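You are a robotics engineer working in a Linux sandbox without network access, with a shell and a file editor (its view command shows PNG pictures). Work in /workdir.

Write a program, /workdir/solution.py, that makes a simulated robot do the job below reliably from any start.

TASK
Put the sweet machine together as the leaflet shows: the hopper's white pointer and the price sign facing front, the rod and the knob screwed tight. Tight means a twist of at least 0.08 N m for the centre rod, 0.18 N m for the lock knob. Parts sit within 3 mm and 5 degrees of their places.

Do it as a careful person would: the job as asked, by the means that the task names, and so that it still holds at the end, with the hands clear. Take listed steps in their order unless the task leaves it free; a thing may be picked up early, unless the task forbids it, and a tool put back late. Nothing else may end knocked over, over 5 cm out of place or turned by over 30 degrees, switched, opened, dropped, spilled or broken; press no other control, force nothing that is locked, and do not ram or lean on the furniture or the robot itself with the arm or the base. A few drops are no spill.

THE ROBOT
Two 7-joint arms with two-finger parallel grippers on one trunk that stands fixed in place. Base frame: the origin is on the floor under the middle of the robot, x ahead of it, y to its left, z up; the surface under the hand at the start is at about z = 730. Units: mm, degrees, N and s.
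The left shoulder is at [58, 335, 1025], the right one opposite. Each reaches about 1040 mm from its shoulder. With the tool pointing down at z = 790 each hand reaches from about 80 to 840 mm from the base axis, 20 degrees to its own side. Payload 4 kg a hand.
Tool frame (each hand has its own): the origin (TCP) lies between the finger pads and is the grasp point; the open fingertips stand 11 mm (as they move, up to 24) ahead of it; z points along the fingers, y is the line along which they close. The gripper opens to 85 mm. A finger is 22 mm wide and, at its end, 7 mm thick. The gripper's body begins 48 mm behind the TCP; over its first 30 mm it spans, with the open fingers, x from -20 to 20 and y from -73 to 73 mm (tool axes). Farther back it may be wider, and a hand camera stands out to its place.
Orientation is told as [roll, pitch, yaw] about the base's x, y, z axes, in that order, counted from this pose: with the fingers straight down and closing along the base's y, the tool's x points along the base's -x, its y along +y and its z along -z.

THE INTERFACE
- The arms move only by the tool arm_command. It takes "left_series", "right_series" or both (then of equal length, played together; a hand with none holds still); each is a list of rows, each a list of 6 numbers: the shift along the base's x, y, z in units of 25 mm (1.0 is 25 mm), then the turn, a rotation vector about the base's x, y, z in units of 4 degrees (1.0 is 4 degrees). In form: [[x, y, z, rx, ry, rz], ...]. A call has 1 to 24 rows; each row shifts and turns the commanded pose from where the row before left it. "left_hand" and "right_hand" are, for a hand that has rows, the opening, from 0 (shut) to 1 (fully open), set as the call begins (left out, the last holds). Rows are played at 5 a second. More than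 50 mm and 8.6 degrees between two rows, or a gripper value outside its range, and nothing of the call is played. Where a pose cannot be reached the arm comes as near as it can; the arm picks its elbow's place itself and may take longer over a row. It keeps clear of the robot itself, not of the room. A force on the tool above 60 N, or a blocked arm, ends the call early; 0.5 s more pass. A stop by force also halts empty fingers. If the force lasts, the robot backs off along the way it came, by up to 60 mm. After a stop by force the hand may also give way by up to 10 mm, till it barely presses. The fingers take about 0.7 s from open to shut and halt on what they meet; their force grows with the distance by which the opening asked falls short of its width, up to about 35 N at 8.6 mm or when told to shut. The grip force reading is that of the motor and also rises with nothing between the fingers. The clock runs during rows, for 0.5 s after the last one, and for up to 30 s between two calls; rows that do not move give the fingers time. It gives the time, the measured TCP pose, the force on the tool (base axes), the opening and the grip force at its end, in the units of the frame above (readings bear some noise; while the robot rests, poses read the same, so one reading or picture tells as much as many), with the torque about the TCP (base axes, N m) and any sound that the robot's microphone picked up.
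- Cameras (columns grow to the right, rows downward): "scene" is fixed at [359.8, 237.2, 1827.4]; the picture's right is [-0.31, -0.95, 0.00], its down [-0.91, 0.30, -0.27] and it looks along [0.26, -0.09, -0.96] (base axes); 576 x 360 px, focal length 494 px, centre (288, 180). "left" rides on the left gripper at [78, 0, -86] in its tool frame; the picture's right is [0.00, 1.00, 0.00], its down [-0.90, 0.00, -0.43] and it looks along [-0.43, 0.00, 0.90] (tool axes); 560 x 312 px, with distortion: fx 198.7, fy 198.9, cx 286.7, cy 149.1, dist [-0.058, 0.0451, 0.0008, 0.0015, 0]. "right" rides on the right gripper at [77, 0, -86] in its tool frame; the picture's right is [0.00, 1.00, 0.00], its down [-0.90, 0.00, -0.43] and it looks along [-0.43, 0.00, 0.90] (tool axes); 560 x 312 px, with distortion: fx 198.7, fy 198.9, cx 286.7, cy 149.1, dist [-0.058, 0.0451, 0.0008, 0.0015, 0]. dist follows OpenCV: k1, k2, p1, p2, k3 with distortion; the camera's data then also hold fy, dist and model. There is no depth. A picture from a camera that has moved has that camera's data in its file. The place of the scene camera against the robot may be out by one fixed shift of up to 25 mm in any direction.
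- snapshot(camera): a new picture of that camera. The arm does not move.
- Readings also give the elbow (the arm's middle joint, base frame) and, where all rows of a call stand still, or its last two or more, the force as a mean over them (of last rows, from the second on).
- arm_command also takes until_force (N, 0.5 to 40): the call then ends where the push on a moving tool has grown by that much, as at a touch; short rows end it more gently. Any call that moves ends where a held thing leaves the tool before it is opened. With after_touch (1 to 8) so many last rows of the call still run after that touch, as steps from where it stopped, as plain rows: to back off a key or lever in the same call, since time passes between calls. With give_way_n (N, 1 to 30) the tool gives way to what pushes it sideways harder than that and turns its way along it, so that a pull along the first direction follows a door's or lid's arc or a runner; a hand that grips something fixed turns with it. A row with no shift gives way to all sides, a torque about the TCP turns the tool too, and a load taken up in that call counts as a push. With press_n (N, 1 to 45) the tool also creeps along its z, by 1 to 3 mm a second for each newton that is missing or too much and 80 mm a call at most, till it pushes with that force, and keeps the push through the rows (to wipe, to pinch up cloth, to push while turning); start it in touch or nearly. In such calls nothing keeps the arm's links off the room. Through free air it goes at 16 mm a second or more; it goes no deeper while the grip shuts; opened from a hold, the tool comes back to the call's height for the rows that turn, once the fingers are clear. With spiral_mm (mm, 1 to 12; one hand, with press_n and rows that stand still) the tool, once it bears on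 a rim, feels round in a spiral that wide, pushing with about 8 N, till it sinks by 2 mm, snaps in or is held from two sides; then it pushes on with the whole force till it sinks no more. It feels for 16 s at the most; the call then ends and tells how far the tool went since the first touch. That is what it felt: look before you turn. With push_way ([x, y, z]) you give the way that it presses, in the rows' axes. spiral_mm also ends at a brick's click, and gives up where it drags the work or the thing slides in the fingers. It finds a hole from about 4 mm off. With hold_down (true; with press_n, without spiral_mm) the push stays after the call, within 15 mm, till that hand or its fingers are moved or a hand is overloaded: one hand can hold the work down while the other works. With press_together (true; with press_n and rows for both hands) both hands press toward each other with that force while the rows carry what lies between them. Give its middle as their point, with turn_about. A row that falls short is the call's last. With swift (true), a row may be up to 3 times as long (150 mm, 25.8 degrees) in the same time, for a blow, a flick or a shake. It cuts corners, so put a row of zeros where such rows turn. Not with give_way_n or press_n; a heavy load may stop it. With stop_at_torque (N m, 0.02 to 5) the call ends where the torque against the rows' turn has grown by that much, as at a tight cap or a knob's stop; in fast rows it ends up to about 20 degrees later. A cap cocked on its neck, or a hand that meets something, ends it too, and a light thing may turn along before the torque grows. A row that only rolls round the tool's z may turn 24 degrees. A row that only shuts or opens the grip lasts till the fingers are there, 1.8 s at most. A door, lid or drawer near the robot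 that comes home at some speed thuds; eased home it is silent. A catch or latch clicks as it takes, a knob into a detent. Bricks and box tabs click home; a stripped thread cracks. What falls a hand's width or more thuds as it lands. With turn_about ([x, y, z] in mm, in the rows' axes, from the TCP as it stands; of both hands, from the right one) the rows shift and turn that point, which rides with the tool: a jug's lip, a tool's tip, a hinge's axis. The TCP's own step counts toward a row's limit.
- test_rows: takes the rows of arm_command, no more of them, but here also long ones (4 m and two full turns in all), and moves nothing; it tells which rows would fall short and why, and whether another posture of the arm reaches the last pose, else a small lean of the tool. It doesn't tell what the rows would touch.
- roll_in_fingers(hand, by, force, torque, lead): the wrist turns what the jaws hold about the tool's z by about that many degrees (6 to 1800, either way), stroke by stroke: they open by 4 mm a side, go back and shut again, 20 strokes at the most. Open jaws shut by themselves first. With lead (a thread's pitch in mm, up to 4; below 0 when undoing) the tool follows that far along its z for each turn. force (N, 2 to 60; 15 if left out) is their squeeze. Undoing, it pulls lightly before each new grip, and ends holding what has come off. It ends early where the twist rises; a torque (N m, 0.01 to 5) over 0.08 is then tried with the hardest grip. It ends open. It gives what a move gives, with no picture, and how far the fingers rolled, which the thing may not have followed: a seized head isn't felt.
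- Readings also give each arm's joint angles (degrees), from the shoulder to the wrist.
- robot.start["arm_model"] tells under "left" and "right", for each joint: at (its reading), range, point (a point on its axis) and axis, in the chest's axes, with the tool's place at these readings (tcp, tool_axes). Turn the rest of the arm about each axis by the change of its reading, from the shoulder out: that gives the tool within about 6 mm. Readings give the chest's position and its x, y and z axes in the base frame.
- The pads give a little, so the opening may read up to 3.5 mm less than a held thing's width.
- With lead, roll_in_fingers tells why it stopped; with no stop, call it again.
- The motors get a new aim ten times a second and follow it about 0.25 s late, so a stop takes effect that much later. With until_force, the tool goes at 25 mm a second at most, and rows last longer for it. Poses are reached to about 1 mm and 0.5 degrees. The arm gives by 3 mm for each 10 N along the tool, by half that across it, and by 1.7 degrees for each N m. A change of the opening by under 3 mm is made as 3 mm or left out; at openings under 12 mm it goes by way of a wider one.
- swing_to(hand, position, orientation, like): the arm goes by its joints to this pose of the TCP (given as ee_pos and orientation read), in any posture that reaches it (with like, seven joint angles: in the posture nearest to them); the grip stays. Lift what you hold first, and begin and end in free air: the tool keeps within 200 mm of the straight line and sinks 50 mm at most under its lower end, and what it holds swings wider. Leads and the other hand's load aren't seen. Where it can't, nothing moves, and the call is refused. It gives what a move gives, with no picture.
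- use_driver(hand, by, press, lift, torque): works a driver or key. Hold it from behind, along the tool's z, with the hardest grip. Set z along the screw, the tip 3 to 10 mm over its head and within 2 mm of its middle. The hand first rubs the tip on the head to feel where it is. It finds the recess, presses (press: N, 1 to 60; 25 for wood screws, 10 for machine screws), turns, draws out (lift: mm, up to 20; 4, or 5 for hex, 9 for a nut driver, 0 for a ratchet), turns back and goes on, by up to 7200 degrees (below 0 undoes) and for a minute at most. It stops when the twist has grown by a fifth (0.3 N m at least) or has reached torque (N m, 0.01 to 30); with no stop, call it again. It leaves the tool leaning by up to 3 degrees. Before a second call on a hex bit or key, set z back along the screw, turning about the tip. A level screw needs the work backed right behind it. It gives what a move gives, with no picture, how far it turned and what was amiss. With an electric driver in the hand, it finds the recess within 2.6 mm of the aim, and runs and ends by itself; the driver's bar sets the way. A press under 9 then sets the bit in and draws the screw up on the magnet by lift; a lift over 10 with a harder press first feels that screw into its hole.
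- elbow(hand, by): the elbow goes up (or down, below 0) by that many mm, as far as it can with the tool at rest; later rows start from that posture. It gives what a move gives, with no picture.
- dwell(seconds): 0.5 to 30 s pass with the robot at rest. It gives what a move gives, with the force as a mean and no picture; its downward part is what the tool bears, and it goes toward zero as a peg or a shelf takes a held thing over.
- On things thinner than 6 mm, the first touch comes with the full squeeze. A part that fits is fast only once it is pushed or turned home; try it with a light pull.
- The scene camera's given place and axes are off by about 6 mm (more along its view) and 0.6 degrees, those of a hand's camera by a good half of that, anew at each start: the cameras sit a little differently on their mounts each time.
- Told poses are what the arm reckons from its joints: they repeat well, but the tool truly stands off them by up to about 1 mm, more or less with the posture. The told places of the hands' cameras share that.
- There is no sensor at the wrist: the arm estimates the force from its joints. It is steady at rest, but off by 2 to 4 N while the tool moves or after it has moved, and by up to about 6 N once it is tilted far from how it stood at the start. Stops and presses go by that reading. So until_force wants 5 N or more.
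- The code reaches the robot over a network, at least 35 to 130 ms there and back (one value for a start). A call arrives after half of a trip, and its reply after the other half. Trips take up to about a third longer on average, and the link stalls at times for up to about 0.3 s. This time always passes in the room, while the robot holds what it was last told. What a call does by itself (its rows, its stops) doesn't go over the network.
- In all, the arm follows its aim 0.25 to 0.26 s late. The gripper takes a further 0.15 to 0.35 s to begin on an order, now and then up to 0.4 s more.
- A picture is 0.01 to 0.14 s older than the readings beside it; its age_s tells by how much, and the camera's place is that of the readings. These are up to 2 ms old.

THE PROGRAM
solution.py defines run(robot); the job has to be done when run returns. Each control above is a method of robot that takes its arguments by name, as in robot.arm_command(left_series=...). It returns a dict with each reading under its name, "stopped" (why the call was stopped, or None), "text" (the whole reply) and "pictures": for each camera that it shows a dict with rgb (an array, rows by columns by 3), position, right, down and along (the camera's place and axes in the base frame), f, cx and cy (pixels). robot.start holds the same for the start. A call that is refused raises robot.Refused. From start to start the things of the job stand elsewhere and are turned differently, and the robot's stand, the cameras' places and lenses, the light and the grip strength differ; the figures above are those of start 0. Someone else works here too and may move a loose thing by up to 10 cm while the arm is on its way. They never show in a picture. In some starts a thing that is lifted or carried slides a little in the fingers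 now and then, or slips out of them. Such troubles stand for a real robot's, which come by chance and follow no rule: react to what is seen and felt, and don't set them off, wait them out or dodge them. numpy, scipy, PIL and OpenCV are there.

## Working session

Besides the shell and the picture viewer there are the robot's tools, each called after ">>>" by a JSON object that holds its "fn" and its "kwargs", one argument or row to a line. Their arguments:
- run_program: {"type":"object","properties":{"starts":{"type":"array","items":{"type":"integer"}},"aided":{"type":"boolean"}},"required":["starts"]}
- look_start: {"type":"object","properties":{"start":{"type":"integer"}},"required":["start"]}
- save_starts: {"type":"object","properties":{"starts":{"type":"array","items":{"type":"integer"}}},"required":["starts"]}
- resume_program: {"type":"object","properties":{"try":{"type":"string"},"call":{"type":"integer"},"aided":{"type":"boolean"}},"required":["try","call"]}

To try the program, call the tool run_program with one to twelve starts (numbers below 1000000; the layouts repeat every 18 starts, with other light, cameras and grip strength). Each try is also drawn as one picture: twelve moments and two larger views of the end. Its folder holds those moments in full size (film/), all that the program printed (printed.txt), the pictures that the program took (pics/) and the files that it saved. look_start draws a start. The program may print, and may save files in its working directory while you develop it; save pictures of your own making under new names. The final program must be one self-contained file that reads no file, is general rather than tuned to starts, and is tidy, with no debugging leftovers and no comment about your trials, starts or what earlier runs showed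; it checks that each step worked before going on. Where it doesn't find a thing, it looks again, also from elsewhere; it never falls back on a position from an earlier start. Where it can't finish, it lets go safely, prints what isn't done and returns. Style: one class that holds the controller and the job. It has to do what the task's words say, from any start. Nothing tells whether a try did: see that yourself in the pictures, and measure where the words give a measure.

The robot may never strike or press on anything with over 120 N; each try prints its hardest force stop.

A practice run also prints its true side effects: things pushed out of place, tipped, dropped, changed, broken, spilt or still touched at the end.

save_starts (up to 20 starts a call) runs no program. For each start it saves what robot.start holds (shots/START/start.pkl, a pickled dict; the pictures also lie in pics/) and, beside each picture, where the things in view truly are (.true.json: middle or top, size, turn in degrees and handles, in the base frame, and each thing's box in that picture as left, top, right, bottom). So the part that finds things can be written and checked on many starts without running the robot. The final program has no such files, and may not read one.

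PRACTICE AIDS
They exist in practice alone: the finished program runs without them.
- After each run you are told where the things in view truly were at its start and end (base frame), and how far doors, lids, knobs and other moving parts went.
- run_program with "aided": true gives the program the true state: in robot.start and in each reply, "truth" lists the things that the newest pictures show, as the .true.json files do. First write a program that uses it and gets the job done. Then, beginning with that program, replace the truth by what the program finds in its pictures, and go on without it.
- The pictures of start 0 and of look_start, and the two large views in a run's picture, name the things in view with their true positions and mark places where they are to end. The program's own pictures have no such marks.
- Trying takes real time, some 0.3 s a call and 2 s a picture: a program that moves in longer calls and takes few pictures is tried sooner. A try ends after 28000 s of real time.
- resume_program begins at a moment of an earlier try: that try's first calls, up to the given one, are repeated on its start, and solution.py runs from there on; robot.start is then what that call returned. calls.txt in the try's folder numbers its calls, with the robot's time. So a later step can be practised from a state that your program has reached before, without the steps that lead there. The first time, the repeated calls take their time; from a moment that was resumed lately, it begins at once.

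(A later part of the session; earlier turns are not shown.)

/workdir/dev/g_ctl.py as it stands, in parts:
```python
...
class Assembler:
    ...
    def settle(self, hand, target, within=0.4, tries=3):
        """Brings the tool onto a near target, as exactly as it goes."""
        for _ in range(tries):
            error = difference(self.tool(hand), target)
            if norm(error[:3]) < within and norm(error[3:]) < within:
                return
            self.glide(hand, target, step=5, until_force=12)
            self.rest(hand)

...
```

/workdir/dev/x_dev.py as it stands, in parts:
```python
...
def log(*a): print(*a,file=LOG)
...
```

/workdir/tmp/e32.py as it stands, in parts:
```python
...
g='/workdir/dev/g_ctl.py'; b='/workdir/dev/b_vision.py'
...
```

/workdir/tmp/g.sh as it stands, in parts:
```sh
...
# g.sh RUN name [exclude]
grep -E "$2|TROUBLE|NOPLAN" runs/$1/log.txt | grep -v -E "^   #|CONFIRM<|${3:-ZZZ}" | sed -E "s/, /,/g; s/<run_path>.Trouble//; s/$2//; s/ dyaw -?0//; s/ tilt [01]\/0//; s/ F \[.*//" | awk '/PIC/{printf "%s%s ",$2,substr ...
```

>>> {"fn": "run_program", "kwargs": {
  "starts": [33,34,35,36,37,39],
  "aided": true
}}

```text
start 33: the program ran to its end; ended at 1868 s after 1053 calls; force stops 0; side effects: none; picture: runs/027_start33/film.png
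truly, at the start (base frame, mm): sweet machine base middle [616.0, -21.0, 805.0], turned -105.0 degrees; coin box middle [811.0, -290.0, 770.0], turned -107.0 degrees; catch dish middle [468.0, -111.0, 737.0], turned -67.0 degrees; chute plate middle [402.0, -414.0, 739.0], turned -144.0 degrees; coin plate middle [385.0, -200.0, 739.0], turned -116.0 degrees; price sign middle [537.0, -315.0, 768.0], turned -90.0 degrees; hopper middle [668.0, 440.0, 750.0], turned -148.0 degrees; dosing wheel middle [797.0, -400.0, 741.0], turned 135.0 degrees; stirrer middle [444.0, 53.0, 738.0], turned -50.0 degrees; large ring middle [452.0, 361.0, 738.0], turned -89.0 degrees; globe middle [632.0, 211.0, 777.0], turned -77.0 degrees; small ring middle [461.0, 205.0, 737.0], turned -172.0 degrees; domed lid middle [591.0, -213.0, 743.0], turned 91.0 degrees; centre rod middle [590.0, -315.0, 789.0], turned -90.0 degrees; lock knob middle [469.0, -39.0, 740.0], turned 138.0 degrees; parts block middle [517.0, -315.0, 743.0], turned -90.0 degrees
truly, at the end (base frame, mm): sweet machine base middle [616.0, -21.0, 805.0], turned -106.0 degrees; catch dish middle [576.0, 21.0, 749.0], turned -125.0 degrees; chute plate middle [598.0, 15.0, 761.0], turned -106.0 degrees; coin plate middle [603.0, 14.0, 801.0], turned -106.0 degrees; price sign middle [575.0, -68.0, 769.0], turned -106.0 degrees; hopper middle [641.0, 2.0, 839.0], turned -106.0 degrees; dosing wheel middle [649.0, 0.0, 842.0], turned 134.0 degrees; stirrer middle [649.0, 1.0, 861.0], turned -17.0 degrees; large ring middle [648.0, 1.0, 839.0], turned 136.0 degrees; globe middle [648.0, 0.0, 894.0], turned -138.0 degrees; small ring middle [648.0, 1.0, 937.0], turned 67.0 degrees; domed lid middle [648.0, 1.0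, 951.0], turned 72.0 degrees; centre rod middle [648.0, 1.0, 923.0], turned -7.0 degrees; lock knob middle [648.0, 1.0, 975.0], turned 130.0 degrees; clothes peg middle [500.0, -680.0, 728.0], turned -70.0 degrees; parts block middle [517.0, -315.0, 743.0], turned -90.0 degrees
The sweet machine is together.
pecks {} pics 136 cpu 128

start 34: the program ran to its end; ended at 1416 s after 801 calls; force stops 0; side effects: none; picture: runs/027_start34/film.png
truly, at the start (base frame, mm): sweet machine base middle [629.0, -80.0, 805.0], turned -6.0 degrees; coin box middle [481.0, -346.0, 770.0], turned 100.0 degrees; catch dish middle [433.0, -250.0, 737.0], turned 14.0 degrees; chute plate middle [769.0, -525.0, 739.0], turned 31.0 degrees; coin plate middle [533.0, -207.0, 739.0], turned 130.0 degrees; price sign middle [576.0, -462.0, 768.0], turned -97.0 degrees; hopper middle [676.0, 342.0, 750.0], turned -56.0 degrees; dosing wheel middle [866.0, -313.0, 741.0], turned -159.0 degrees; stirrer middle [478.0, 15.0, 738.0], turned 14.0 degrees; large ring middle [492.0, 323.0, 738.0], turned -104.0 degrees; globe middle [675.0, 114.0, 777.0], turned -93.0 degrees; small ring middle [487.0, 187.0, 737.0], turned -64.0 degrees; domed lid middle [633.0, -323.0, 743.0], turned 149.0 degrees; centre rod middle [629.0, -469.0, 789.0], turned -97.0 degrees; lock knob middle [484.0, -99.0, 740.0], turned 42.0 degrees; parts block middle [557.0, -460.0, 743.0], turned -97.0 degrees
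truly, at the end (base frame, mm): sweet machine base middle [629.0, -80.0, 805.0], turned -6.0 degrees; coin box middle [604.0, -26.0, 782.0], turned -6.0 degrees; catch dish middle [594.0, -127.0, 749.0], turned -51.0 degrees; chute plate middle [597.0, -104.0, 761.0], turned -6.0 degrees; coin plate middle [597.0, -99.0, 801.0], turned -6.0 degrees; price sign middle [683.0, -110.0, 769.0], turned -5.0 degrees; hopper middle [601.0, -59.0, 839.0], turned -5.0 degrees; dosing wheel middle [866.0, -313.0, 741.0], turned -159.0 degrees; stirrer middle [478.0, 15.0, 738.0], turned 14.0 degrees; large ring middle [492.0, 323.0, 738.0], turned -104.0 degrees; globe middle [675.0, 114.0, 777.0], turned -93.0 degrees; small ring middle [487.0, 187.0, 737.0], turned -64.0 degrees; domed lid middle [633.0, -323.0, 743.0], turned 149.0 degrees; centre rod middle [629.0, -469.0, 789.0], turned -97.0 degrees; lock knob middle [484.0, -99.0, 740.0], turned 42.0 degrees; parts block middle [556.0, -460.0, 743.0], turned -97.0 degrees
  found dosing wheel 866 -313 741 err [-0.4, -0.0, 0.0] dyaw -1 tilt 0/0
hopper: it is not where it was; trying again
  found hopper 730 365 750 err [0.8, 0.4, 0.4] dyaw -0 tilt 0/0
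dosing wheel: there is no way to go on with it; trying again
  found dosing wheel 866 -313 741 
Stopped: the dosing wheel is not found. Not mounted: dosing wheel, stirrer, large ring, centre rod, globe, small ring, domed lid, lock knob
pecks {} pics 196 cpu 219

start 35: the program ran to its end; ended at 1818 s after 992 calls; force stops 0; side effects: none; picture: runs/027_start35/film.png
truly, at the start (base frame, mm): sweet machine base middle [491.0, -75.0, 805.0], turned -94.0 degrees; coin box middle [342.0, 12.0, 770.0], turned -177.0 degrees; catch dish middle [337.0, -187.0, 737.0], turned 129.0 degrees; chute plate middle [391.0, -443.0, 739.0], turned -86.0 degrees; coin plate middle [498.0, -461.0, 739.0], turned -6.0 degrees; price sign middle [468.0, -339.0, 768.0], turned -94.0 degrees; hopper middle [669.0, 417.0, 750.0], turned 38.0 degrees; dosing wheel middle [615.0, -356.0, 741.0], turned -50.0 degrees; stirrer middle [332.0, 99.0, 738.0], turned 17.0 degrees; large ring middle [432.0, 430.0, 738.0], turned 16.0 degrees; globe middle [523.0, 128.0, 777.0], turned 46.0 degrees; small ring middle [325.0, 220.0, 737.0], turned 7.0 degrees; domed lid middle [449.0, -230.0, 743.0], turned -87.0 degrees; centre rod middle [521.0, -343.0, 789.0], turned -94.0 degrees; lock knob middle [309.0, -91.0, 740.0], turned 25.0 degrees; parts block middle [448.0, -338.0, 743.0], turned -94.0 degrees
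truly, at the end (base frame, mm): sweet machine base middle [491.0, -75.0, 805.0], turned -94.0 degrees; catch dish middle [444.0, -41.0, 749.0], turned 155.0 degrees; chute plate middle [467.0, -43.0, 761.0], turned -94.0 degrees; coin plate middle [471.0, -44.0, 801.0], turned -94.0 degrees; price sign middle [462.0, -129.0, 769.0], turned -94.0 degrees; hopper middle [512.0, -46.0, 839.0], turned -95.0 degrees; dosing wheel middle [519.0, -46.0, 842.0], turned 146.0 degrees; stirrer middle [518.0, -46.0, 861.0], turned -95.0 degrees; large ring middle [518.0, -47.0, 839.0], turned -50.0 degrees; globe middle [518.0, -47.0, 894.0], turned -49.0 degrees; small ring middle [519.0, -47.0, 937.0], turned 46.0 degrees; domed lid middle [519.0, -46.0, 951.0], turned 175.0 degrees; centre rod middle [519.0, -46.0, 923.0], turned -97.0 degrees; lock knob middle [519.0, -46.0, 975.0], turned 172.0 degrees; red tape gun middle [461.0, 669.0, 759.0], turned 10.0 degrees; parts block middle [447.0, -338.0, 743.0], turned -94.0 degrees
The sweet machine is together.
pecks {'hopper': 6} pics 137 cpu 127

start 36: the program ran to its end; ended at 2132 s after 1219 calls; force stops 0; side effects: none; picture: runs/027_start36/film.png
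truly, at the start (base frame, mm): sweet machine base middle [664.0, 99.0, 805.0], turned -173.0 degrees; coin box middle [800.0, -325.0, 770.0], turned 51.0 degrees; catch dish middle [462.0, -103.0, 737.0], turned 47.0 degrees; chute plate middle [505.0, -2.0, 739.0], turned 178.0 degrees; coin plate middle [541.0, -69.0, 739.0], turned -162.0 degrees; price sign middle [611.0, -301.0, 768.0], turned -112.0 degrees; hopper middle [788.0, 460.0, 750.0], turned 103.0 degrees; dosing wheel middle [874.0, -175.0, 741.0], turned -170.0 degrees; stirrer middle [486.0, 104.0, 738.0], turned 128.0 degrees; large ring middle [588.0, 474.0, 738.0], turned -148.0 degrees; globe middle [710.0, 311.0, 777.0], turned 10.0 degrees; small ring middle [549.0, 319.0, 737.0], turned -121.0 degrees; domed lid middle [659.0, -102.0, 743.0], turned -94.0 degrees; centre rod middle [661.0, -321.0, 789.0], turned -112.0 degrees; lock knob middle [571.0, -25.0, 740.0], turned -78.0 degrees; parts block middle [593.0, -293.0, 743.0], turned -112.0 degrees
truly, at the end (base frame, mm): sweet machine base middle [665.0, 99.0, 805.0], turned -173.0 degrees; coin box middle [700.0, 52.0, 782.0], turned -174.0 degrees; catch dish middle [688.0, 153.0, 749.0], turned 113.0 degrees; chute plate middle [691.0, 129.0, 761.0], turned -174.0 degrees; coin plate middle [691.0, 125.0, 801.0], turned -173.0 degrees; price sign middle [605.0, 116.0, 769.0], turned -173.0 degrees; hopper middle [696.0, 85.0, 839.0], turned -174.0 degrees; dosing wheel middle [697.0, 78.0, 842.0], turned -174.0 degrees; stirrer middle [697.0, 77.0, 861.0], turned 96.0 degrees; large ring middle [696.0, 79.0, 839.0], turned 83.0 degrees; globe middle [697.0, 77.0, 894.0], turned 78.0 degrees; small ring middle [697.0, 77.0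, 937.0], turned -85.0 degrees; domed lid middle [696.0, 77.0, 951.0], turned -120.0 degrees; centre rod middle [697.0, 78.0, 923.0], turned -40.0 degrees; lock knob middle [697.0, 78.0, 975.0], turned 10.0 degrees; clothes peg middle [550.0, -630.0, 728.0], turned -70.0 degrees
price sign: it does not sit right; trying again
price sign: it does not sit right; trying again
The sweet machine is together.
pecks {'price s': 3, 'domed l': 3, 'lock kn': 3} pics 160 cpu 141

start 37: the program ran to its end; ended at 2333 s after 1270 calls; force stops 0; side effects: none; picture: runs/027_start37/film.png
truly, at the start (base frame, mm): sweet machine base middle [564.0, -105.0, 805.0], turned -91.0 degrees; coin box middle [432.0, -198.0, 770.0], turned -102.0 degrees; catch dish middle [356.0, -154.0, 737.0], turned 78.0 degrees; chute plate middle [343.0, -233.0, 739.0], turned 5.0 degrees; coin plate middle [402.0, -507.0, 739.0], turned 78.0 degrees; price sign middle [538.0, -448.0, 768.0], turned -107.0 degrees; hopper middle [654.0, 263.0, 750.0], turned 0.0 degrees; dosing wheel middle [448.0, -309.0, 741.0], turned -117.0 degrees; stirrer middle [408.0, -20.0, 738.0], turned -69.0 degrees; large ring middle [403.0, 296.0, 738.0], turned 179.0 degrees; globe middle [565.0, 98.0, 777.0], turned -139.0 degrees; small ring middle [406.0, 116.0, 737.0], turned 94.0 degrees; domed lid middle [595.0, -282.0, 743.0], turned -101.0 degrees; centre rod middle [589.0, -464.0, 789.0], turned -107.0 degrees; lock knob middle [422.0, -111.0, 740.0], turned -73.0 degrees; parts block middle [519.0, -442.0, 743.0], turned -107.0 degrees
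truly, at the end (base frame, mm): sweet machine base middle [565.0, -105.0, 805.0], turned -92.0 degrees; catch dish middle [515.0, -74.0, 749.0], turned 1.0 degrees; chute plate middle [539.0, -74.0, 761.0], turned -92.0 degrees; coin plate middle [543.0, -74.0, 801.0], turned -92.0 degrees; price sign middle [536.0, -161.0, 769.0], turned -92.0 degrees; hopper middle [584.0, -75.0, 839.0], turned -92.0 degrees; dosing wheel middle [591.0, -75.0, 842.0], turned 28.0 degrees; stirrer middle [591.0, -76.0, 861.0], turned 178.0 degrees; large ring middle [592.0, -76.0, 839.0], turned -67.0 degrees; globe middle [589.0, -76.0, 894.0], turned -111.0 degrees; small ring middle [590.0, -76.0, 937.0], turned -151.0 degrees; domed lid middle [590.0, -76.0, 951.0], turned 162.0 degrees; centre rod middle [590.0, -75.0, 923.0], turned -66.0 degrees; lock knob middle [590.0, -75.0, 975.0], turned -122.0 degrees; red tape gun middle [511.0, 619.0, 759.0], turned 10.0 degrees; parts block middle [518.0, -442.0, 743.0], turned -107.0 degrees
price sign: it does not sit right; trying again
price sign: it does not sit right; trying again
price sign: it does not sit right; trying again
price sign: it does not sit right; trying again
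lock knob: it is not where it was; trying again
  found lock knob 420 -41 740 err [0.8, 0.8, -0.3] dyaw -0 tilt 0/0
The sweet machine is together.
pecks {'price s': 5, 'hopper': 3, 'domed l': 4} pics 189 cpu 170

start 39: the program ran to its end; ended at 1248 s after 740 calls; force stops 0; side effects: none; picture: runs/027_start39/film.png
truly, at the start (base frame, mm): sweet machine base middle [703.0, -71.0, 805.0], turned -94.0 degrees; coin box middle [652.0, -246.0, 770.0], turned 20.0 degrees; catch dish middle [512.0, 37.0, 737.0], turned -11.0 degrees; chute plate middle [532.0, -231.0, 739.0], turned 168.0 degrees; coin plate middle [549.0, -449.0, 739.0], turned 141.0 degrees; price sign middle [678.0, -357.0, 768.0], turned -92.0 degrees; hopper middle [712.0, 421.0, 750.0], turned 105.0 degrees; dosing wheel middle [945.0, -298.0, 741.0], turned 12.0 degrees; stirrer middle [636.0, 81.0, 738.0], turned 1.0 degrees; large ring middle [566.0, 427.0, 738.0], turned -8.0 degrees; globe middle [758.0, 167.0, 777.0], turned -89.0 degrees; small ring middle [571.0, 261.0, 737.0], turned 145.0 degrees; domed lid middle [755.0, -239.0, 743.0], turned -91.0 degrees; centre rod middle [731.0, -359.0, 789.0], turned -92.0 degrees; lock knob middle [562.0, -148.0, 740.0], turned 12.0 degrees; parts block middle [658.0, -356.0, 743.0], turned -92.0 degrees
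truly, at the end (base frame, mm): sweet machine base middle [703.0, -72.0, 805.0], turned -94.0 degrees; coin box middle [756.0, -45.0, 782.0], turned -94.0 degrees; catch dish middle [654.0, -39.0, 749.0], turned 16.0 degrees; chute plate middle [677.0, -40.0, 761.0], turned -94.0 degrees; coin plate middle [549.0, -449.0, 739.0], turned 141.0 degrees; price sign middle [672.0, -126.0, 769.0], turned -94.0 degrees; hopper middle [712.0, 421.0, 750.0], turned 105.0 degrees; dosing wheel middle [945.0, -298.0, 741.0], turned 12.0 degrees; stirrer middle [636.0, 81.0, 738.0], turned 1.0 degrees; large ring middle [566.0, 427.0, 738.0], turned -8.0 degrees; globe middle [758.0, 167.0, 777.0], turned -89.0 degrees; small ring middle [571.0, 261.0, 737.0], turned 145.0 degrees; domed lid middle [755.0, -239.0, 743.0], turned -91.0 degrees; centre rod middle [731.0, -360.0, 789.0], turned -93.0 degrees; lock knob middle [562.0, -148.0, 740.0], turned 12.0 degrees; parts block middle [658.0, -356.0, 743.0], turned -93.0 degrees
price sign: it does not lie in the fingers as it should; trying again
price sign: it does not lie in the fingers as it should; trying again
  found price sign 679 -357 768 err [0.3, 0.4, -0.3] dyaw -0 tilt 0/2
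price sign: it slipped from the fingers; trying again
  found price sign 675 -127 769 err [0.6, -0.2, 0.3] dyaw 1 tilt 2/2
price sign: it slipped from the fingers; trying again
  found price sign 672 -126 769 
Stopped: the price sign is not found. Not mounted: price sign, coin plate, hopper, dosing wheel, stirrer, large ring, centre rod, globe, small ring, domed lid, lock knob
pecks {'price s': 15} pics 162 cpu 157
```

```bash
cd /workdir; f=runs/027_start34/log.txt; grep -E "dosing wheel|TROUBLE|NOPLAN" $f | grep -v -E "^   #|CONFIRM<" | sed -E 's/, /,/g; s/<run_path>.Trouble//; s/dosing wheel//' | awk '/PIC/{printf "%s%s ",$2,substr($3,1,1); next}{print}' | cut -c1-220 | head -50
```

```text
  CAND  [(0.25,[866,-313,741],0),(0.22,[866,-314,741],0),(0.21,[866,-313,741],0),(0.15,[819,162,740],0)]
20r 21r 22r   CAND  [(0.31,[865,-312,741],0),(0.28,[865,-312,741],0),(0.25,[865,-312,740],0),(0.24,[865,-312,741],0)]
DECIDE  False 
32r 33r 34r   CAND  [(0.31,[865,-313,741],0),(0.3,[865,-313,740],0),(0.3,[865,-313,741],0),(0.26,[864,-311,739],168)]
35r 36r 37r   CAND  [(0.32,[865,-312,741],0),(0.3,[865,-313,740],0),(0.24,[865,-313,740],0),(0.24,[863,-311,738],169)]
DECIDE  False 
38l 39l 40l 41l 42l 43r 44r 45r 46r 47r   CAND  [(0.29,[866,-313,741],0),(0.25,[866,-313,740],0),(0.25,[866,-314,740],0),(0.21,[866,-314,740],0)]
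48r 49r 50r   CAND  [(0.32,[865,-312,741],0),(0.3,[865,-312,741],0),(0.24,[865,-313,741],0),(0.24,[863,-312,738],170)]
51l 52l 53l   CAND  [(0.19,[811,157,740],180),(0.18,[810,157,740],180),(0.17,[810,157,741],180),(0.17,[821,173,740],0)]
DECIDE  False 
54l 55l 56l 57l 58l 59r 60r 61r 62r 63r   CAND  [(0.26,[865,-313,741],0),(0.21,[865,-313,741],0),(0.21,[865,-313,741],0),(0.21,[817,158,740],180)]
64r 65r 66r   CAND  [(0.32,[865,-312,741],0),(0.31,[865,-312,741],0),(0.24,[865,-313,741],0),(0.24,[863,-311,739],167)]
67l 68l 69l   CAND  [(0.19,[811,157,741],180),(0.18,[814,158,740],180),(0.17,[822,173,740],0),(0.17,[809,149,741],0)]
DECIDE  False 
70l 71l 72l 73l 74l 75r 76r 77r 78r 79r   CAND  [(0.28,[866,-313,741],0),(0.25,[866,-313,740],0),(0.25,[866,-313,740],0),(0.21,[821,164,741],0)]
80r 81r 82r   CAND  [(0.32,[865,-313,741],0),(0.31,[865,-313,740],0),(0.31,[865,-313,740],0),(0.24,[865,-313,740],0)]
83l 84l 85l   CAND  [(0.2,[811,157,741],180),(0.18,[809,151,740],0),(0.18,[811,156,741],180),(0.18,[822,163,740],0)]
DECIDE  True err [-0.4,-0.0,0.0] dyaw -1 tilt 0/0
TROUBLE : it is not where it was
NOPLAN  1
TROUBLE : there is no way to go on with it
142r 143r 144r   CAND  [(0.26,[864,-311,739],167),(0.26,[864,-311,739],167),(0.26,[864,-311,739],167),(0.25,[864,-313,737],173)]
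145r 146r 147r   CAND  [(0.25,[865,-312,741],0),(0.24,[865,-312,741],0),(0.24,[863,-311,739],168),(0.24,[863,-311,740],167)]
DECIDE  False 
148l 149l 150l 151l 152l 153r 154r 155r 156r 157r   CAND  [(0.22,[866,-313,741],0),(0.19,[866,-314,740],0),(0.19,[865,-313,741],0),(0.19,[818,163,740],0)]
158r 159r 160r   CAND  [(0.26,[865,-312,741],0),(0.24,[865,-313,741],0),(0.24,[864,-311,739],167),(0.24,[864,-311,739],167)]
161l 162l 163l   CAND  [(0.19,[823,160,741],0),(0.17,[810,156,741],180),(0.17,[810,156,741],180),(0.17,[809,156,741],180)]
DECIDE  False 
164l 165l 166l 167l 168l 169r 170r 171r 172r 173r   CAND  [(0.21,[865,-314,741],0),(0.21,[825,159,741],0),(0.2,[814,157,741],180),(0.2,[814,157,741],180)]
174r 175r 176r   CAND  [(0.25,[865,-312,741],0),(0.24,[863,-311,740],167),(0.24,[863,-312,739],169),(0.24,[863,-312,739],168)]
177l 178l 179l   CAND  [(0.19,[809,156,741],180),(0.19,[809,156,741],180),(0.19,[809,156,741],180),(0.18,[809,156,741],180)]
DECIDE  False 
180l 181l 182l 183l 184l 185r 186r 187r 188r 189r   CAND  [(0.21,[865,-313,741],0),(0.21,[817,161,740],180),(0.21,[818,161,740],180),(0.2,[817,161,740],180)]
190r 191r 192r   CAND  [(0.25,[865,-312,741],0),(0.25,[863,-312,739],168),(0.24,[863,-312,739],169),(0.24,[865,-312,741],0)]
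193l 194l 195l   CAND  [(0.19,[811,157,741],180),(0.18,[811,157,741],180),(0.18,[821,173,740],0),(0.18,[822,160,741],0)]
DECIDE  False 
TROUBLE LookupError: the  is not found
```

```bash
cd /workdir; cat > tmp/g.sh <<'E'
#!/bin/bash
# g.sh RUN name [exclude]
grep -E "$2|TROUBLE|NOPLAN" runs/$1/log.txt | grep -v -E "^   #|CONFIRM<|${3:-ZZZ}" | sed -E "s/, /,/g; s/<run_path>.Trouble//; s/$2//; s/ dyaw -?0//; s/ tilt [01]\/0//; s/ F \[.*//" | awk '/PIC/{printf "%s%s ",$2,substr($3,1,1); next}{print}' | cut -c1-${W:-200}
E
chmod +x tmp/g.sh; tmp/g.sh 027_start39 "price sign" | head -70
```

```text
  CAND  [(0.61,[677,-358,767],0),(0.58,[677,-358,767],0),(0.58,[677,-357,767],0),(0.13,[677,-336,767],0)]
23r 24r 25r   CAND  [(1.03,[677,-357,767],0),(0.45,[676,-371,767],0),(0.42,[678,-345,767],0),(0.17,[676,-384,767],0)]
DECIDE  True err [-0.6,-0.1,-0.3] dyaw -1
PLAN  right  w 3 call 202
48r   CONFIRM  err [0.0,-0.4,-0.3] dyaw -2
49r   CONFIRM  err [-0.4,-0.2,-0.2] dyaw -1
50r 51r   MEASURE  0.56 step [0.2,-0.0,0.1,0.3,-0.4,0.7] err [-0.1,-0.6,-0.7] dyaw -1 | seen off [-1.2,-0.2,26.9,-0.1,-0.4,-1.0] TRUE off [0.3,-0.5,27.0] yaw 0 tilt 0
  LOWER  left 11.9 tried [-0.5,0.0,11.9,0.1,0.3,-0.1]
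  LOWER  left 12.1 tried [0.4,0.6,12.1,-0.2,0.1,-0.0]
52r   MEASURE  0.20 step [-0.0,0.2,0.1,0.6,-0.0,0.5] err [-0.3,-0.4,10.8] dyaw -1 | seen off [0.8,-0.4,14.0,-0.8,0.3,-0.7] TRUE off [1.3,-0.4,3.0] yaw 1 tilt 0
53r   MEASURE  0.29 step [-0.1,0.3,0.1,0.5,-0.0,0.5] err [-0.4,-0.5,11.1] dyaw -1 | seen off [1.0,-0.4,14.2,-0.8,0.2,-0.6] TRUE off [1.3,-0.4,3.0] yaw 1 tilt 0
  LOWER  left 11.4 tried [-0.8,0.1,11.4,-0.1,-0.1,-0.1]
  LOWER  left 11.4 tried [0.6,-0.1,11.4,0.3,-0.1,-0.1]
  LOWER  left 11.6 tried [1.0,-0.2,11.6,0.0,-0.1,0.0]
  LOWER  left 11.6 tried [-0.9,-1.1,11.6,-0.1,0.1,-0.2]
  LOWER  left 11.5 tried [-1.1,1.7,11.5,0.1,0.2,0.0]
54r 55r   MEASURE  0.49 step [-0.1,-0.0,0.1,0.8,-0.0,-0.1] err [-0.1,-0.7,11.5] dyaw -2 tilt 1/1 | seen off [-1.3,1.8,28.1,-0.7,0.3,0.1] TRUE off [-0.8,1.4,16.0] yaw 2 tilt 1
  LOWER  left 12.0 tried [-1.5,0.2,12.0,-0.1,-0.3,-0.1]
  LOWER  left 11.9 tried [0.8,1.1,11.9,0.2,0.4,0.0]
  LOWER  left 12.1 tried [1.0,-0.4,12.1,0.2,0.2,0.0]
  LOWER  left 13.5 tried [1.2,-0.5,13.5,-0.1,-0.3,2.0]
  LOWER  left 11.9 tried [-0.5,-0.1,11.9,0.1,0.0,-1.7]
56r   MEASURE  0.16 step [0.1,0.4,0.2,-0.2,-0.1,0.5] err [0.2,-0.5,11.3] dyaw -2 | seen off [-0.4,0.1,14.7,0.4,-0.0,-2.2] TRUE off [0.3,-0.5,3.0] yaw 0 tilt 0
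57r   MEASURE  0.16 step [0.2,0.1,0.2,-0.1,-0.1,0.2] err [-0.1,-0.5,11.3] dyaw -1 | seen off [-0.4,-0.2,14.8,0.2,-0.1,-1.9] TRUE off [0.3,-0.5,3.0] yaw 0 tilt 0
TROUBLE : it does not lie in the fingers as it should
58r 59r   MEASURE  0.54 step [-0.1,0.2,0.1,0.0,-0.0,0.1] err [-0.2,-0.8,10.7] dyaw -2 tilt 0/1 | seen off [-0.2,-0.3,27.0,0.1,-0.0,-0.0] TRUE off [0.3,-0.5,16.0] yaw 2 tilt 1
  LOWER  left 23.5 tried [-0.5,3.3,23.5,0.8,0.1,-0.1]
  LOWER  left 11.6 tried [-0.3,0.6,11.6,0.1,-0.2,-0.0]
60r   MEASURE  0.18 step [0.1,0.3,0.1,-0.3,-0.0,0.3] err [1.0,-0.5,11.2] dyaw -2 tilt 1/1 | seen off [-0.6,1.0,14.6,0.4,-0.3,-0.2] TRUE off [0.3,-0.5,3.0] yaw 2 tilt 1
61r   MEASURE  0.13 step [-0.1,0.2,-0.0,-0.2,-0.0,0.3] err [0.9,-0.5,11.3] dyaw -2 tilt 0/1 | seen off [-0.6,0.8,14.7,0.3,-0.3,-0.2] TRUE off [0.3,-0.5,3.0] yaw 2 tilt 1
TROUBLE : it does not lie in the fingers as it should
62r   LOWER  left 3.2 tried [228.2,18.1,2.3,-0.3,0.2,-0.1]
63r 64r 65r   CAND  [(0.31,[679,-356,767],0),(0.25,[679,-356,767],0),(0.17,[676,-380,767],0),(0.16,[678,-366,767],0)]
66r 67r 68r   CAND  [(0.46,[679,-356,767],0),(0.37,[679,-356,767],1),(0.25,[680,-345,767],0),(0.24,[678,-372,767],0)]
DECIDE  True err [0.3,0.4,-0.3] tilt 0/2
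PLAN  right  w 3 call 395
69r   CONFIRM  err [0.3,1.2,-0.3] dyaw -2 tilt 0/2
70r   CONFIRM  err [-0.0,0.6,-0.2] dyaw -1 tilt 1/2
71r 72r 73l   MEASURE  0.70 step [2.1,-0.1,12.7,0.5,-0.1,1.3] err [0.7,0.4,2.3] dyaw -2 | seen off [-0.6,0.6,15.4,0.1,0.2,-1.2] TRUE off [-0.7,-0.6,13.0] yaw 1 tilt 0
TROUBLE : it slipped from the fingers
74r 75r 76r   CAND  [(0.29,[676,-127,772],2),(0.29,[676,-127,772],2),(0.15,[675,-126,784],0),(0.14,[677,-128,768],3)]
77r 78r 79r   CAND  [(0.36,[673,-127,768],4),(0.36,[673,-127,768],4),(0.21,[674,-126,784],0),(0.17,[673,-126,768],5)]
DECIDE  False 
80l 81l 82l 83l 84l 85r 86r 87r 88r 89r   CAND  [(0.45,[675,-128,770],2),(0.45,[675,-128,770],2),(0.44,[675,-128,772],3),(0.44,[675,-128,772],3)]
90r 91r 92r   CAND  [(0.24,[672,-126,768],6),(0.24,[672,-126,768],6),(0.23,[673,-126,769],6),(0.23,[673,-126,769],6)]
DECIDE  False 
93l 94l 95l 96l 97l 98r 99r 100r 101r 102r   CAND  [(0.49,[675,-127,769],2),(0.49,[675,-127,769],2),(0.49,[675,-127,767],3),(0.49,[675,-127,767],3)]
DECIDE  True err [0.6,-0.2,0.3] dyaw 1 tilt 2/2
PLAN  right  w 3 call 529
103r   CONFIRM  err [0.5,1.1,0.3] dyaw -1 tilt 2/2
104r   CONFIRM  err [0.2,0.9,0.3] dyaw -1 tilt 2/2
TROUBLE : it slipped from the fingers
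105r 106r 107r   CAND  [(0.26,[672,-128,795],2),(0.16,[670,-125,768],2),(0.16,[670,-125,768],2),(0.15,[670,-127,773],2)]
108r 109r 110r   CAND  [(0.21,[673,-124,795],2),(0.18,[668,-126,768],0),(0.18,[668,-126,768],0),(0.18,[668,-126,770],0)]
DECIDE  False 
111l 112l 113l 114l 115l 116r 117r 118r 119r 120r   CAND  [(0.16,[670,-127,795],1),(0.13,[670,-128,767],2),(0.13,[670,-128,767],2),(0.13,[669,-128,770],2)]
121r 122r 123r   CAND  [(0.2,[673,-124,795],2),(0.18,[668,-126,768],0),(0.18,[668,-126,768],0),(0.17,[668,-125,769],0)]
124r 125r 126r   CAND  [(0.07,[738,-788,731],90),(0.07,[739,-789,731],90),(0.07,[741,-788,731],90),(0.06,[730,-702,731],90)]
DECIDE  False 
127l 128l 129l 130l 131l 132r 133r 134r 135r 136r   CAND  [(0.19,[730,-714,731],90),(0.18,[672,-127,795],2),(0.18,[730,-717,731],90),(0.17,[670,-126,768],2)]
137r 138r 139r   CAND  [(0.08,[738,-788,731],90),(0.08,[729,-704,731],90),(0.08,[729,-704,731],90),(0.08,[738,-788,731],90)]
140r 141r 142r   CAND  [(0.22,[673,-124,795],2),(0.19,[669,-126,768],1),(0.19,[669,-126,768],1),(0.18,[669,-126,769],1)]
DECIDE  False 
143l 144l 145l 146l 147l 148r 149r 150r 151r 152r   CAND  [(0.19,[670,-126,795],2),(0.17,[669,-126,768],1),(0.17,[669,-126,768],1),(0.16,[668,-126,772],2)]
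153r 154r 155r   CAND  [(0.2,[673,-125,768],9),(0.2,[673,-125,768],9),(0.19,[672,-125,770],9),(0.19,[672,-125,770],9)]
156r 157r 158r   CAND  [(0.09,[795,-686,731],90),(0.08,[774,-680,731],90),(0.05,[801,-746,731],90),(0.04,[795,-732,731],90)]
159r 160r 161r   CAND  [(0.08,[727,-732,731],90),(0.08,[727,-732,731],90),(0.07,[733,-698,731],90),(0.05,[730,-704,731],90)]
DECIDE  False 
TROUBLE LookupError: the  is not found
```

```bash
cd /workdir; f=runs/027_start39/log.txt; show(){ n=$(grep -n -m1 "$1" $f | cut -d: -f1); sed -n "$n,$((n+$2))p" $f | grep -v -E "refine|badge|MACHINE|CONFIRM<" | sed -E 's/, /,/g; s/ q=\[[^]]*\]//; s/ M\[[^]]*\]//; s/until_force/uf/; s/arm_c //' | cut -c1-190; echo; }; show "PIC 49 " 34; show "PIC 70 " 24;  show "PIC 104 " 18; grep -A8 "PIC 73 " $f | tail -1 | cut -c1-200
```

```text
  PIC 49 right take<<module> price sign
  CONFIRM price sign err [-0.4,-0.2,-0.2] dyaw -1 tilt 0/0
   #210 t=382.4 r n=1 {'uf': 12} -> [678.0,-350.6,830.1] F[0.8,-1.3,0.0] o=23.1  
   #212 t=384.5 r n=1 {'uf': 12} -> [678.6,-349.6,831.3] F[0.4,-0.4,-0.6] o=23.1  
   #214 t=388.8 r n=13 {'uf': 8} -> [676.8,-355.4,806.2] F[-1.2,-1.2,-0.9] o=23.1  
   #216 t=390.6 r n=1 {'uf': 12} -> [678.1,-354.4,807.0] F[0.0,-0.9,0.5] o=23.1  
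   #218 t=393.1 r n=1 {'right_hand': 0.0} -> [678.2,-354.9,806.7] F[-0.2,-1.1,0.3] o=2.7  
   #219 t=395.7 r n=10 {'uf': 25} -> [678.2,-354.7,846.5] F[-1.3,0.2,-0.3] o=2.7  
   #220 t=400.2 r n=18  -> [672.9,-123.9,834.5] F[-0.1,0.2,0.8] o=2.7  
   #221 t=402.4 r n=8 {'uf': 10} -> [655.5,-142.3,865.0] F[-1.1,-0.8,-1.0] o=2.7  
  PIC 50 right look_aside<measure_held<insert<put_in price sign
   #224 t=405.8 r n=8 {'uf': 10} -> [674.2,-124.0,833.9] F[0.4,-0.1,0.8] o=2.7  
  PIC 51 right measure_held<insert<put_in price sign
  MEASURE price sign 0.56 step [0.2,-0.0,0.1,0.3,-0.4,0.7] err [-0.1,-0.6,-0.7] dyaw -1 tilt 0/0 | seen off [-1.2,-0.2,26.9,-0.1,-0.4,-1.0] TRUE off [0.3,-0.5,27.0] yaw 0 tilt 0
   #227 t=409.9 r n=3 {'uf': 12} -> [674.1,-125.8,823.2] F[-1.4,-0.8,0.0] o=2.7  
   #229 t=411.7 r n=1 {'uf': 12} -> [674.0,-125.7,823.5] F[-1.1,-0.7,-0.8] o=2.7  
   #231 t=415.3 r n=20 {'uf': 6} -> [675.2,-125.7,819.3] F[-0.9,0.0,-0.5] o=3.2 stopped in row 10 (right hand): the force on the tool changed by as mu 
  LOWER price sign left 11.9 tried [-0.5,0.0,11.9,0.1,0.3,-0.1] F [-0.5,-0.6,-0.5]
   #233 t=417.2 r n=1  -> [674.0,-125.4,822.6] F[-0.4,-1.6,-2.4] o=2.7  
   #234 t=417.9 r n=1 {'uf': 12} -> [674.4,-125.2,822.8] F[-1.3,0.5,-1.0] o=2.7  
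   #236 t=419.8 r n=1 {'uf': 12} -> [674.5,-126.2,822.6] F[0.3,2.3,-0.7] o=2.7  
   #238 t=423.4 r n=19 {'uf': 6} -> [675.1,-126.2,819.6] F[0.7,1.4,0.1] o=2.7 stopped in row 9 (right hand): the force on the tool changed by as muc 
  LOWER price sign left 12.1 tried [0.4,0.6,12.1,-0.2,0.1,-0.0] F [1.1,1.9,-0.5]

  PIC 70 right take<<module> price sign
  CONFIRM price sign err [-0.0,0.6,-0.2] dyaw -1 tilt 1/2
   #403 t=644.2 r n=1 {'uf': 12} -> [678.6,-370.8,831.1] F[0.6,-0.4,1.2] o=22.8  
   #405 t=646.1 r n=1 {'uf': 12} -> [679.8,-370.0,830.8] F[0.9,-0.4,1.4] o=22.8  
   #407 t=650.4 r n=13 {'uf': 8} -> [679.8,-360.5,807.3] F[0.8,1.3,-0.8] o=22.8  
   #409 t=652.2 r n=1 {'uf': 12} -> [679.2,-361.1,807.6] F[0.8,0.8,-0.2] o=22.8  
   #411 t=654.7 r n=1 {'right_hand': 0.0} -> [679.1,-361.0,807.5] F[0.5,0.8,-0.2] o=2.7  
   #412 t=657.3 r n=10 {'uf': 25} -> [679.3,-361.4,847.3] F[0.1,-0.7,0.9] o=2.7  
   #413 t=661.8 r n=18  -> [673.1,-133.3,834.7] F[-0.2,0.1,1.3] o=2.7  
   #414 t=664.0 r n=8 {'uf': 10} -> [655.4,-150.9,865.5] F[2.3,-0.5,-0.4] o=2.7  
  PIC 71 right look_aside<measure_held<insert<put_in price sign
   #417 t=668.1 r n=8 {'uf': 10} -> [674.0,-133.1,837.0] F[-1.2,2.0,-1.4] o=2.7  
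  PIC 72 right measure_held<insert<put_in price sign
   #420 t=673.2 l n=16  -> [494.2,208.4,1004.6] F[0.4,1.3,-0.1] o=85.2  
   #421 t=676.8 l n=15  -> [558.7,-63.4,957.1] F[0.0,-0.3,-1.1] o=85.2  
  PIC 73 left look_from<measure_held<insert<put_in price sign
   #424 t=681.8 l n=16  -> [485.6,247.8,1012.0] F[1.6,0.2,-2.4] o=85.2  
   #425 t=685.4 l n=15  -> [420.7,519.0,1059.6] F[3.3,0.5,-1.8] o=85.2  

  PIC 104 right take<<module> price sign
  CONFIRM price sign err [0.2,0.9,0.3] dyaw -1 tilt 2/2
   #537 t=879.1 r n=1 {'uf': 12} -> [677.3,-126.2,831.4] F[-0.6,1.2,-0.6] o=22.8  
   #539 t=883.4 r n=13 {'uf': 8} -> [677.3,-126.6,806.6] F[-0.3,-0.8,-0.2] o=22.8  
   #541 t=885.2 r n=1 {'uf': 12} -> [677.3,-126.6,806.7] F[-0.3,-0.7,0.0] o=22.8  
   #543 t=887.1 r n=1 {'uf': 12} -> [675.9,-125.9,807.3] F[0.0,-1.9,-0.7] o=22.8  
   #545 t=889.5 r n=1 {'right_hand': 0.0} -> [675.9,-125.9,807.1] F[0.1,-1.7,-0.8] o=3.2  
   #546 t=891.7 r n=7 {'uf': 25} -> [676.3,-125.7,833.2] F[0.4,-0.5,-1.7] o=2.7  
   #547 t=892.8 r n=3  -> [676.0,-126.0,832.9] F[0.3,-0.3,-1.7] o=0.0 stopped in row 3 (right hand): the held thing left the tool; the comma 
TROUBLE <run_path>.Trouble: it slipped from the fingers
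   #550 t=896.1 r n=1 {'right_hand': 0.16} -> [676.0,-126.0,832.9] F[0.3,-0.4,-1.6] o=13.9  
   #551 t=899.1 r n=12 {'uf': 15} -> [678.5,-126.0,893.3] F[0.2,-1.6,0.5] o=13.9  

    badge -0.06
```

```bash
cd /workdir && ls dev tmp | head -100 && wc -l dev/*.py && ls runs | tail -20 && cat tmp/g.sh tmp/l.sh
```

```text
dev:
a_geom.py
b2_search.py
b_vision.py
build.sh
bundle.py
bundle2.py
c_grip.py
crop.py
d_parts.py
e1.py
e2.py
e3.py
e4.py
e5.py
e_plan.py
g_ctl.py
kin.py
lib0.py
lib1.py
mont.py
shapefit.py
tools.py
x_dev.py
x_drop.py
x_phys.py
x_run.py
x_under.py
x_wind.py
z_run.py

tmp:
a.png
a.txt
b.png
b.txt
b1.py
base4.pkl
bd.py
bd2.py
bd3.py
big.py
bundle.pkl
c.png
c.py
c1.py
c2.py
cams.pkl
cams2.pkl
cb.py
cp.py
e1.py
e2.py
e30.py
e31.py
e32.py
e33.py
e40.py
e41.py
e42.py
ed.py
end.py
g.py
g.sh
g2.py
g3.py
g4.py
g5.py
g5.txt
g6.py
g7.py
h.py
h1.py
h2.py
h3.py
hyp.py
hyp1.pkl
hyp2.pkl
k.py
l.py
l.sh
m.png
m.py
m1.png
mc.py
mh.py
o.png
o.py
o1
o2
o2.py
ov.py
ov2.py
p.py
p1.txt
p2.py
p2.txt
p3.py
pk.py
q.py
   245 dev/a_geom.py
   275 dev/b2_search.py
   166 dev/b_vision.py
   100 dev/bundle.py
    29 dev/bundle2.py
    30 dev/c_grip.py
    12 dev/crop.py
   242 dev/d_parts.py
    21 dev/e1.py
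    24 dev/e2.py
    12 dev/e3.py
    38 dev/e4.py
    18 dev/e5.py
   317 dev/e_plan.py
   871 dev/g_ctl.py
    29 dev/kin.py
    44 dev/lib0.py
    45 dev/lib1.py
    21 dev/mont.py
    83 dev/shapefit.py
    82 dev/tools.py
    85 dev/x_dev.py
    40 dev/x_drop.py
   132 dev/x_phys.py
     5 dev/x_run.py
    20 dev/x_under.py
    24 dev/x_wind.py
     4 dev/z_run.py
  3014 total
023_start25
024_start22
024_start23
024_start26
024_start27
024_start28
024_start38
025_start26
025_start28
025_start29
025_start30
025_start31
025_start32
026_start31
027_start33
027_start34
027_start35
027_start36
027_start37
027_start39
#!/bin/bash
# g.sh RUN name [exclude]
grep -E "$2|TROUBLE|NOPLAN" runs/$1/log.txt | grep -v -E "^   #|CONFIRM<|${3:-ZZZ}" | sed -E "s/, /,/g; s/<run_path>.Trouble//; s/$2//; s/ dyaw -?0//; s/ tilt [01]\/0//; s/ F \[.*//" | awk '/PIC/{printf "%s%s ",$2,substr($3,1,1); next}{print}' | cut -c1-${W:-200}
#!/bin/bash
# usage: l.sh run from-pattern nlines [all]
f=runs/$1/log.txt; n=$(grep -n -m1 -E "$2" $f | cut -d: -f1)
if [ -z "$4" ]; then tail -n +$n $f | grep -v "^   #" | grep -v -E "refine|badge|CONFIRM" ; else tail -n +$n $f; fi | head -$3 | sed -E 's/, /,/g; s/ dyaw -?0//; s/ tilt [01]\/0//; s/<run_path>.Trouble//' | cut -c1-${W:-200}
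```

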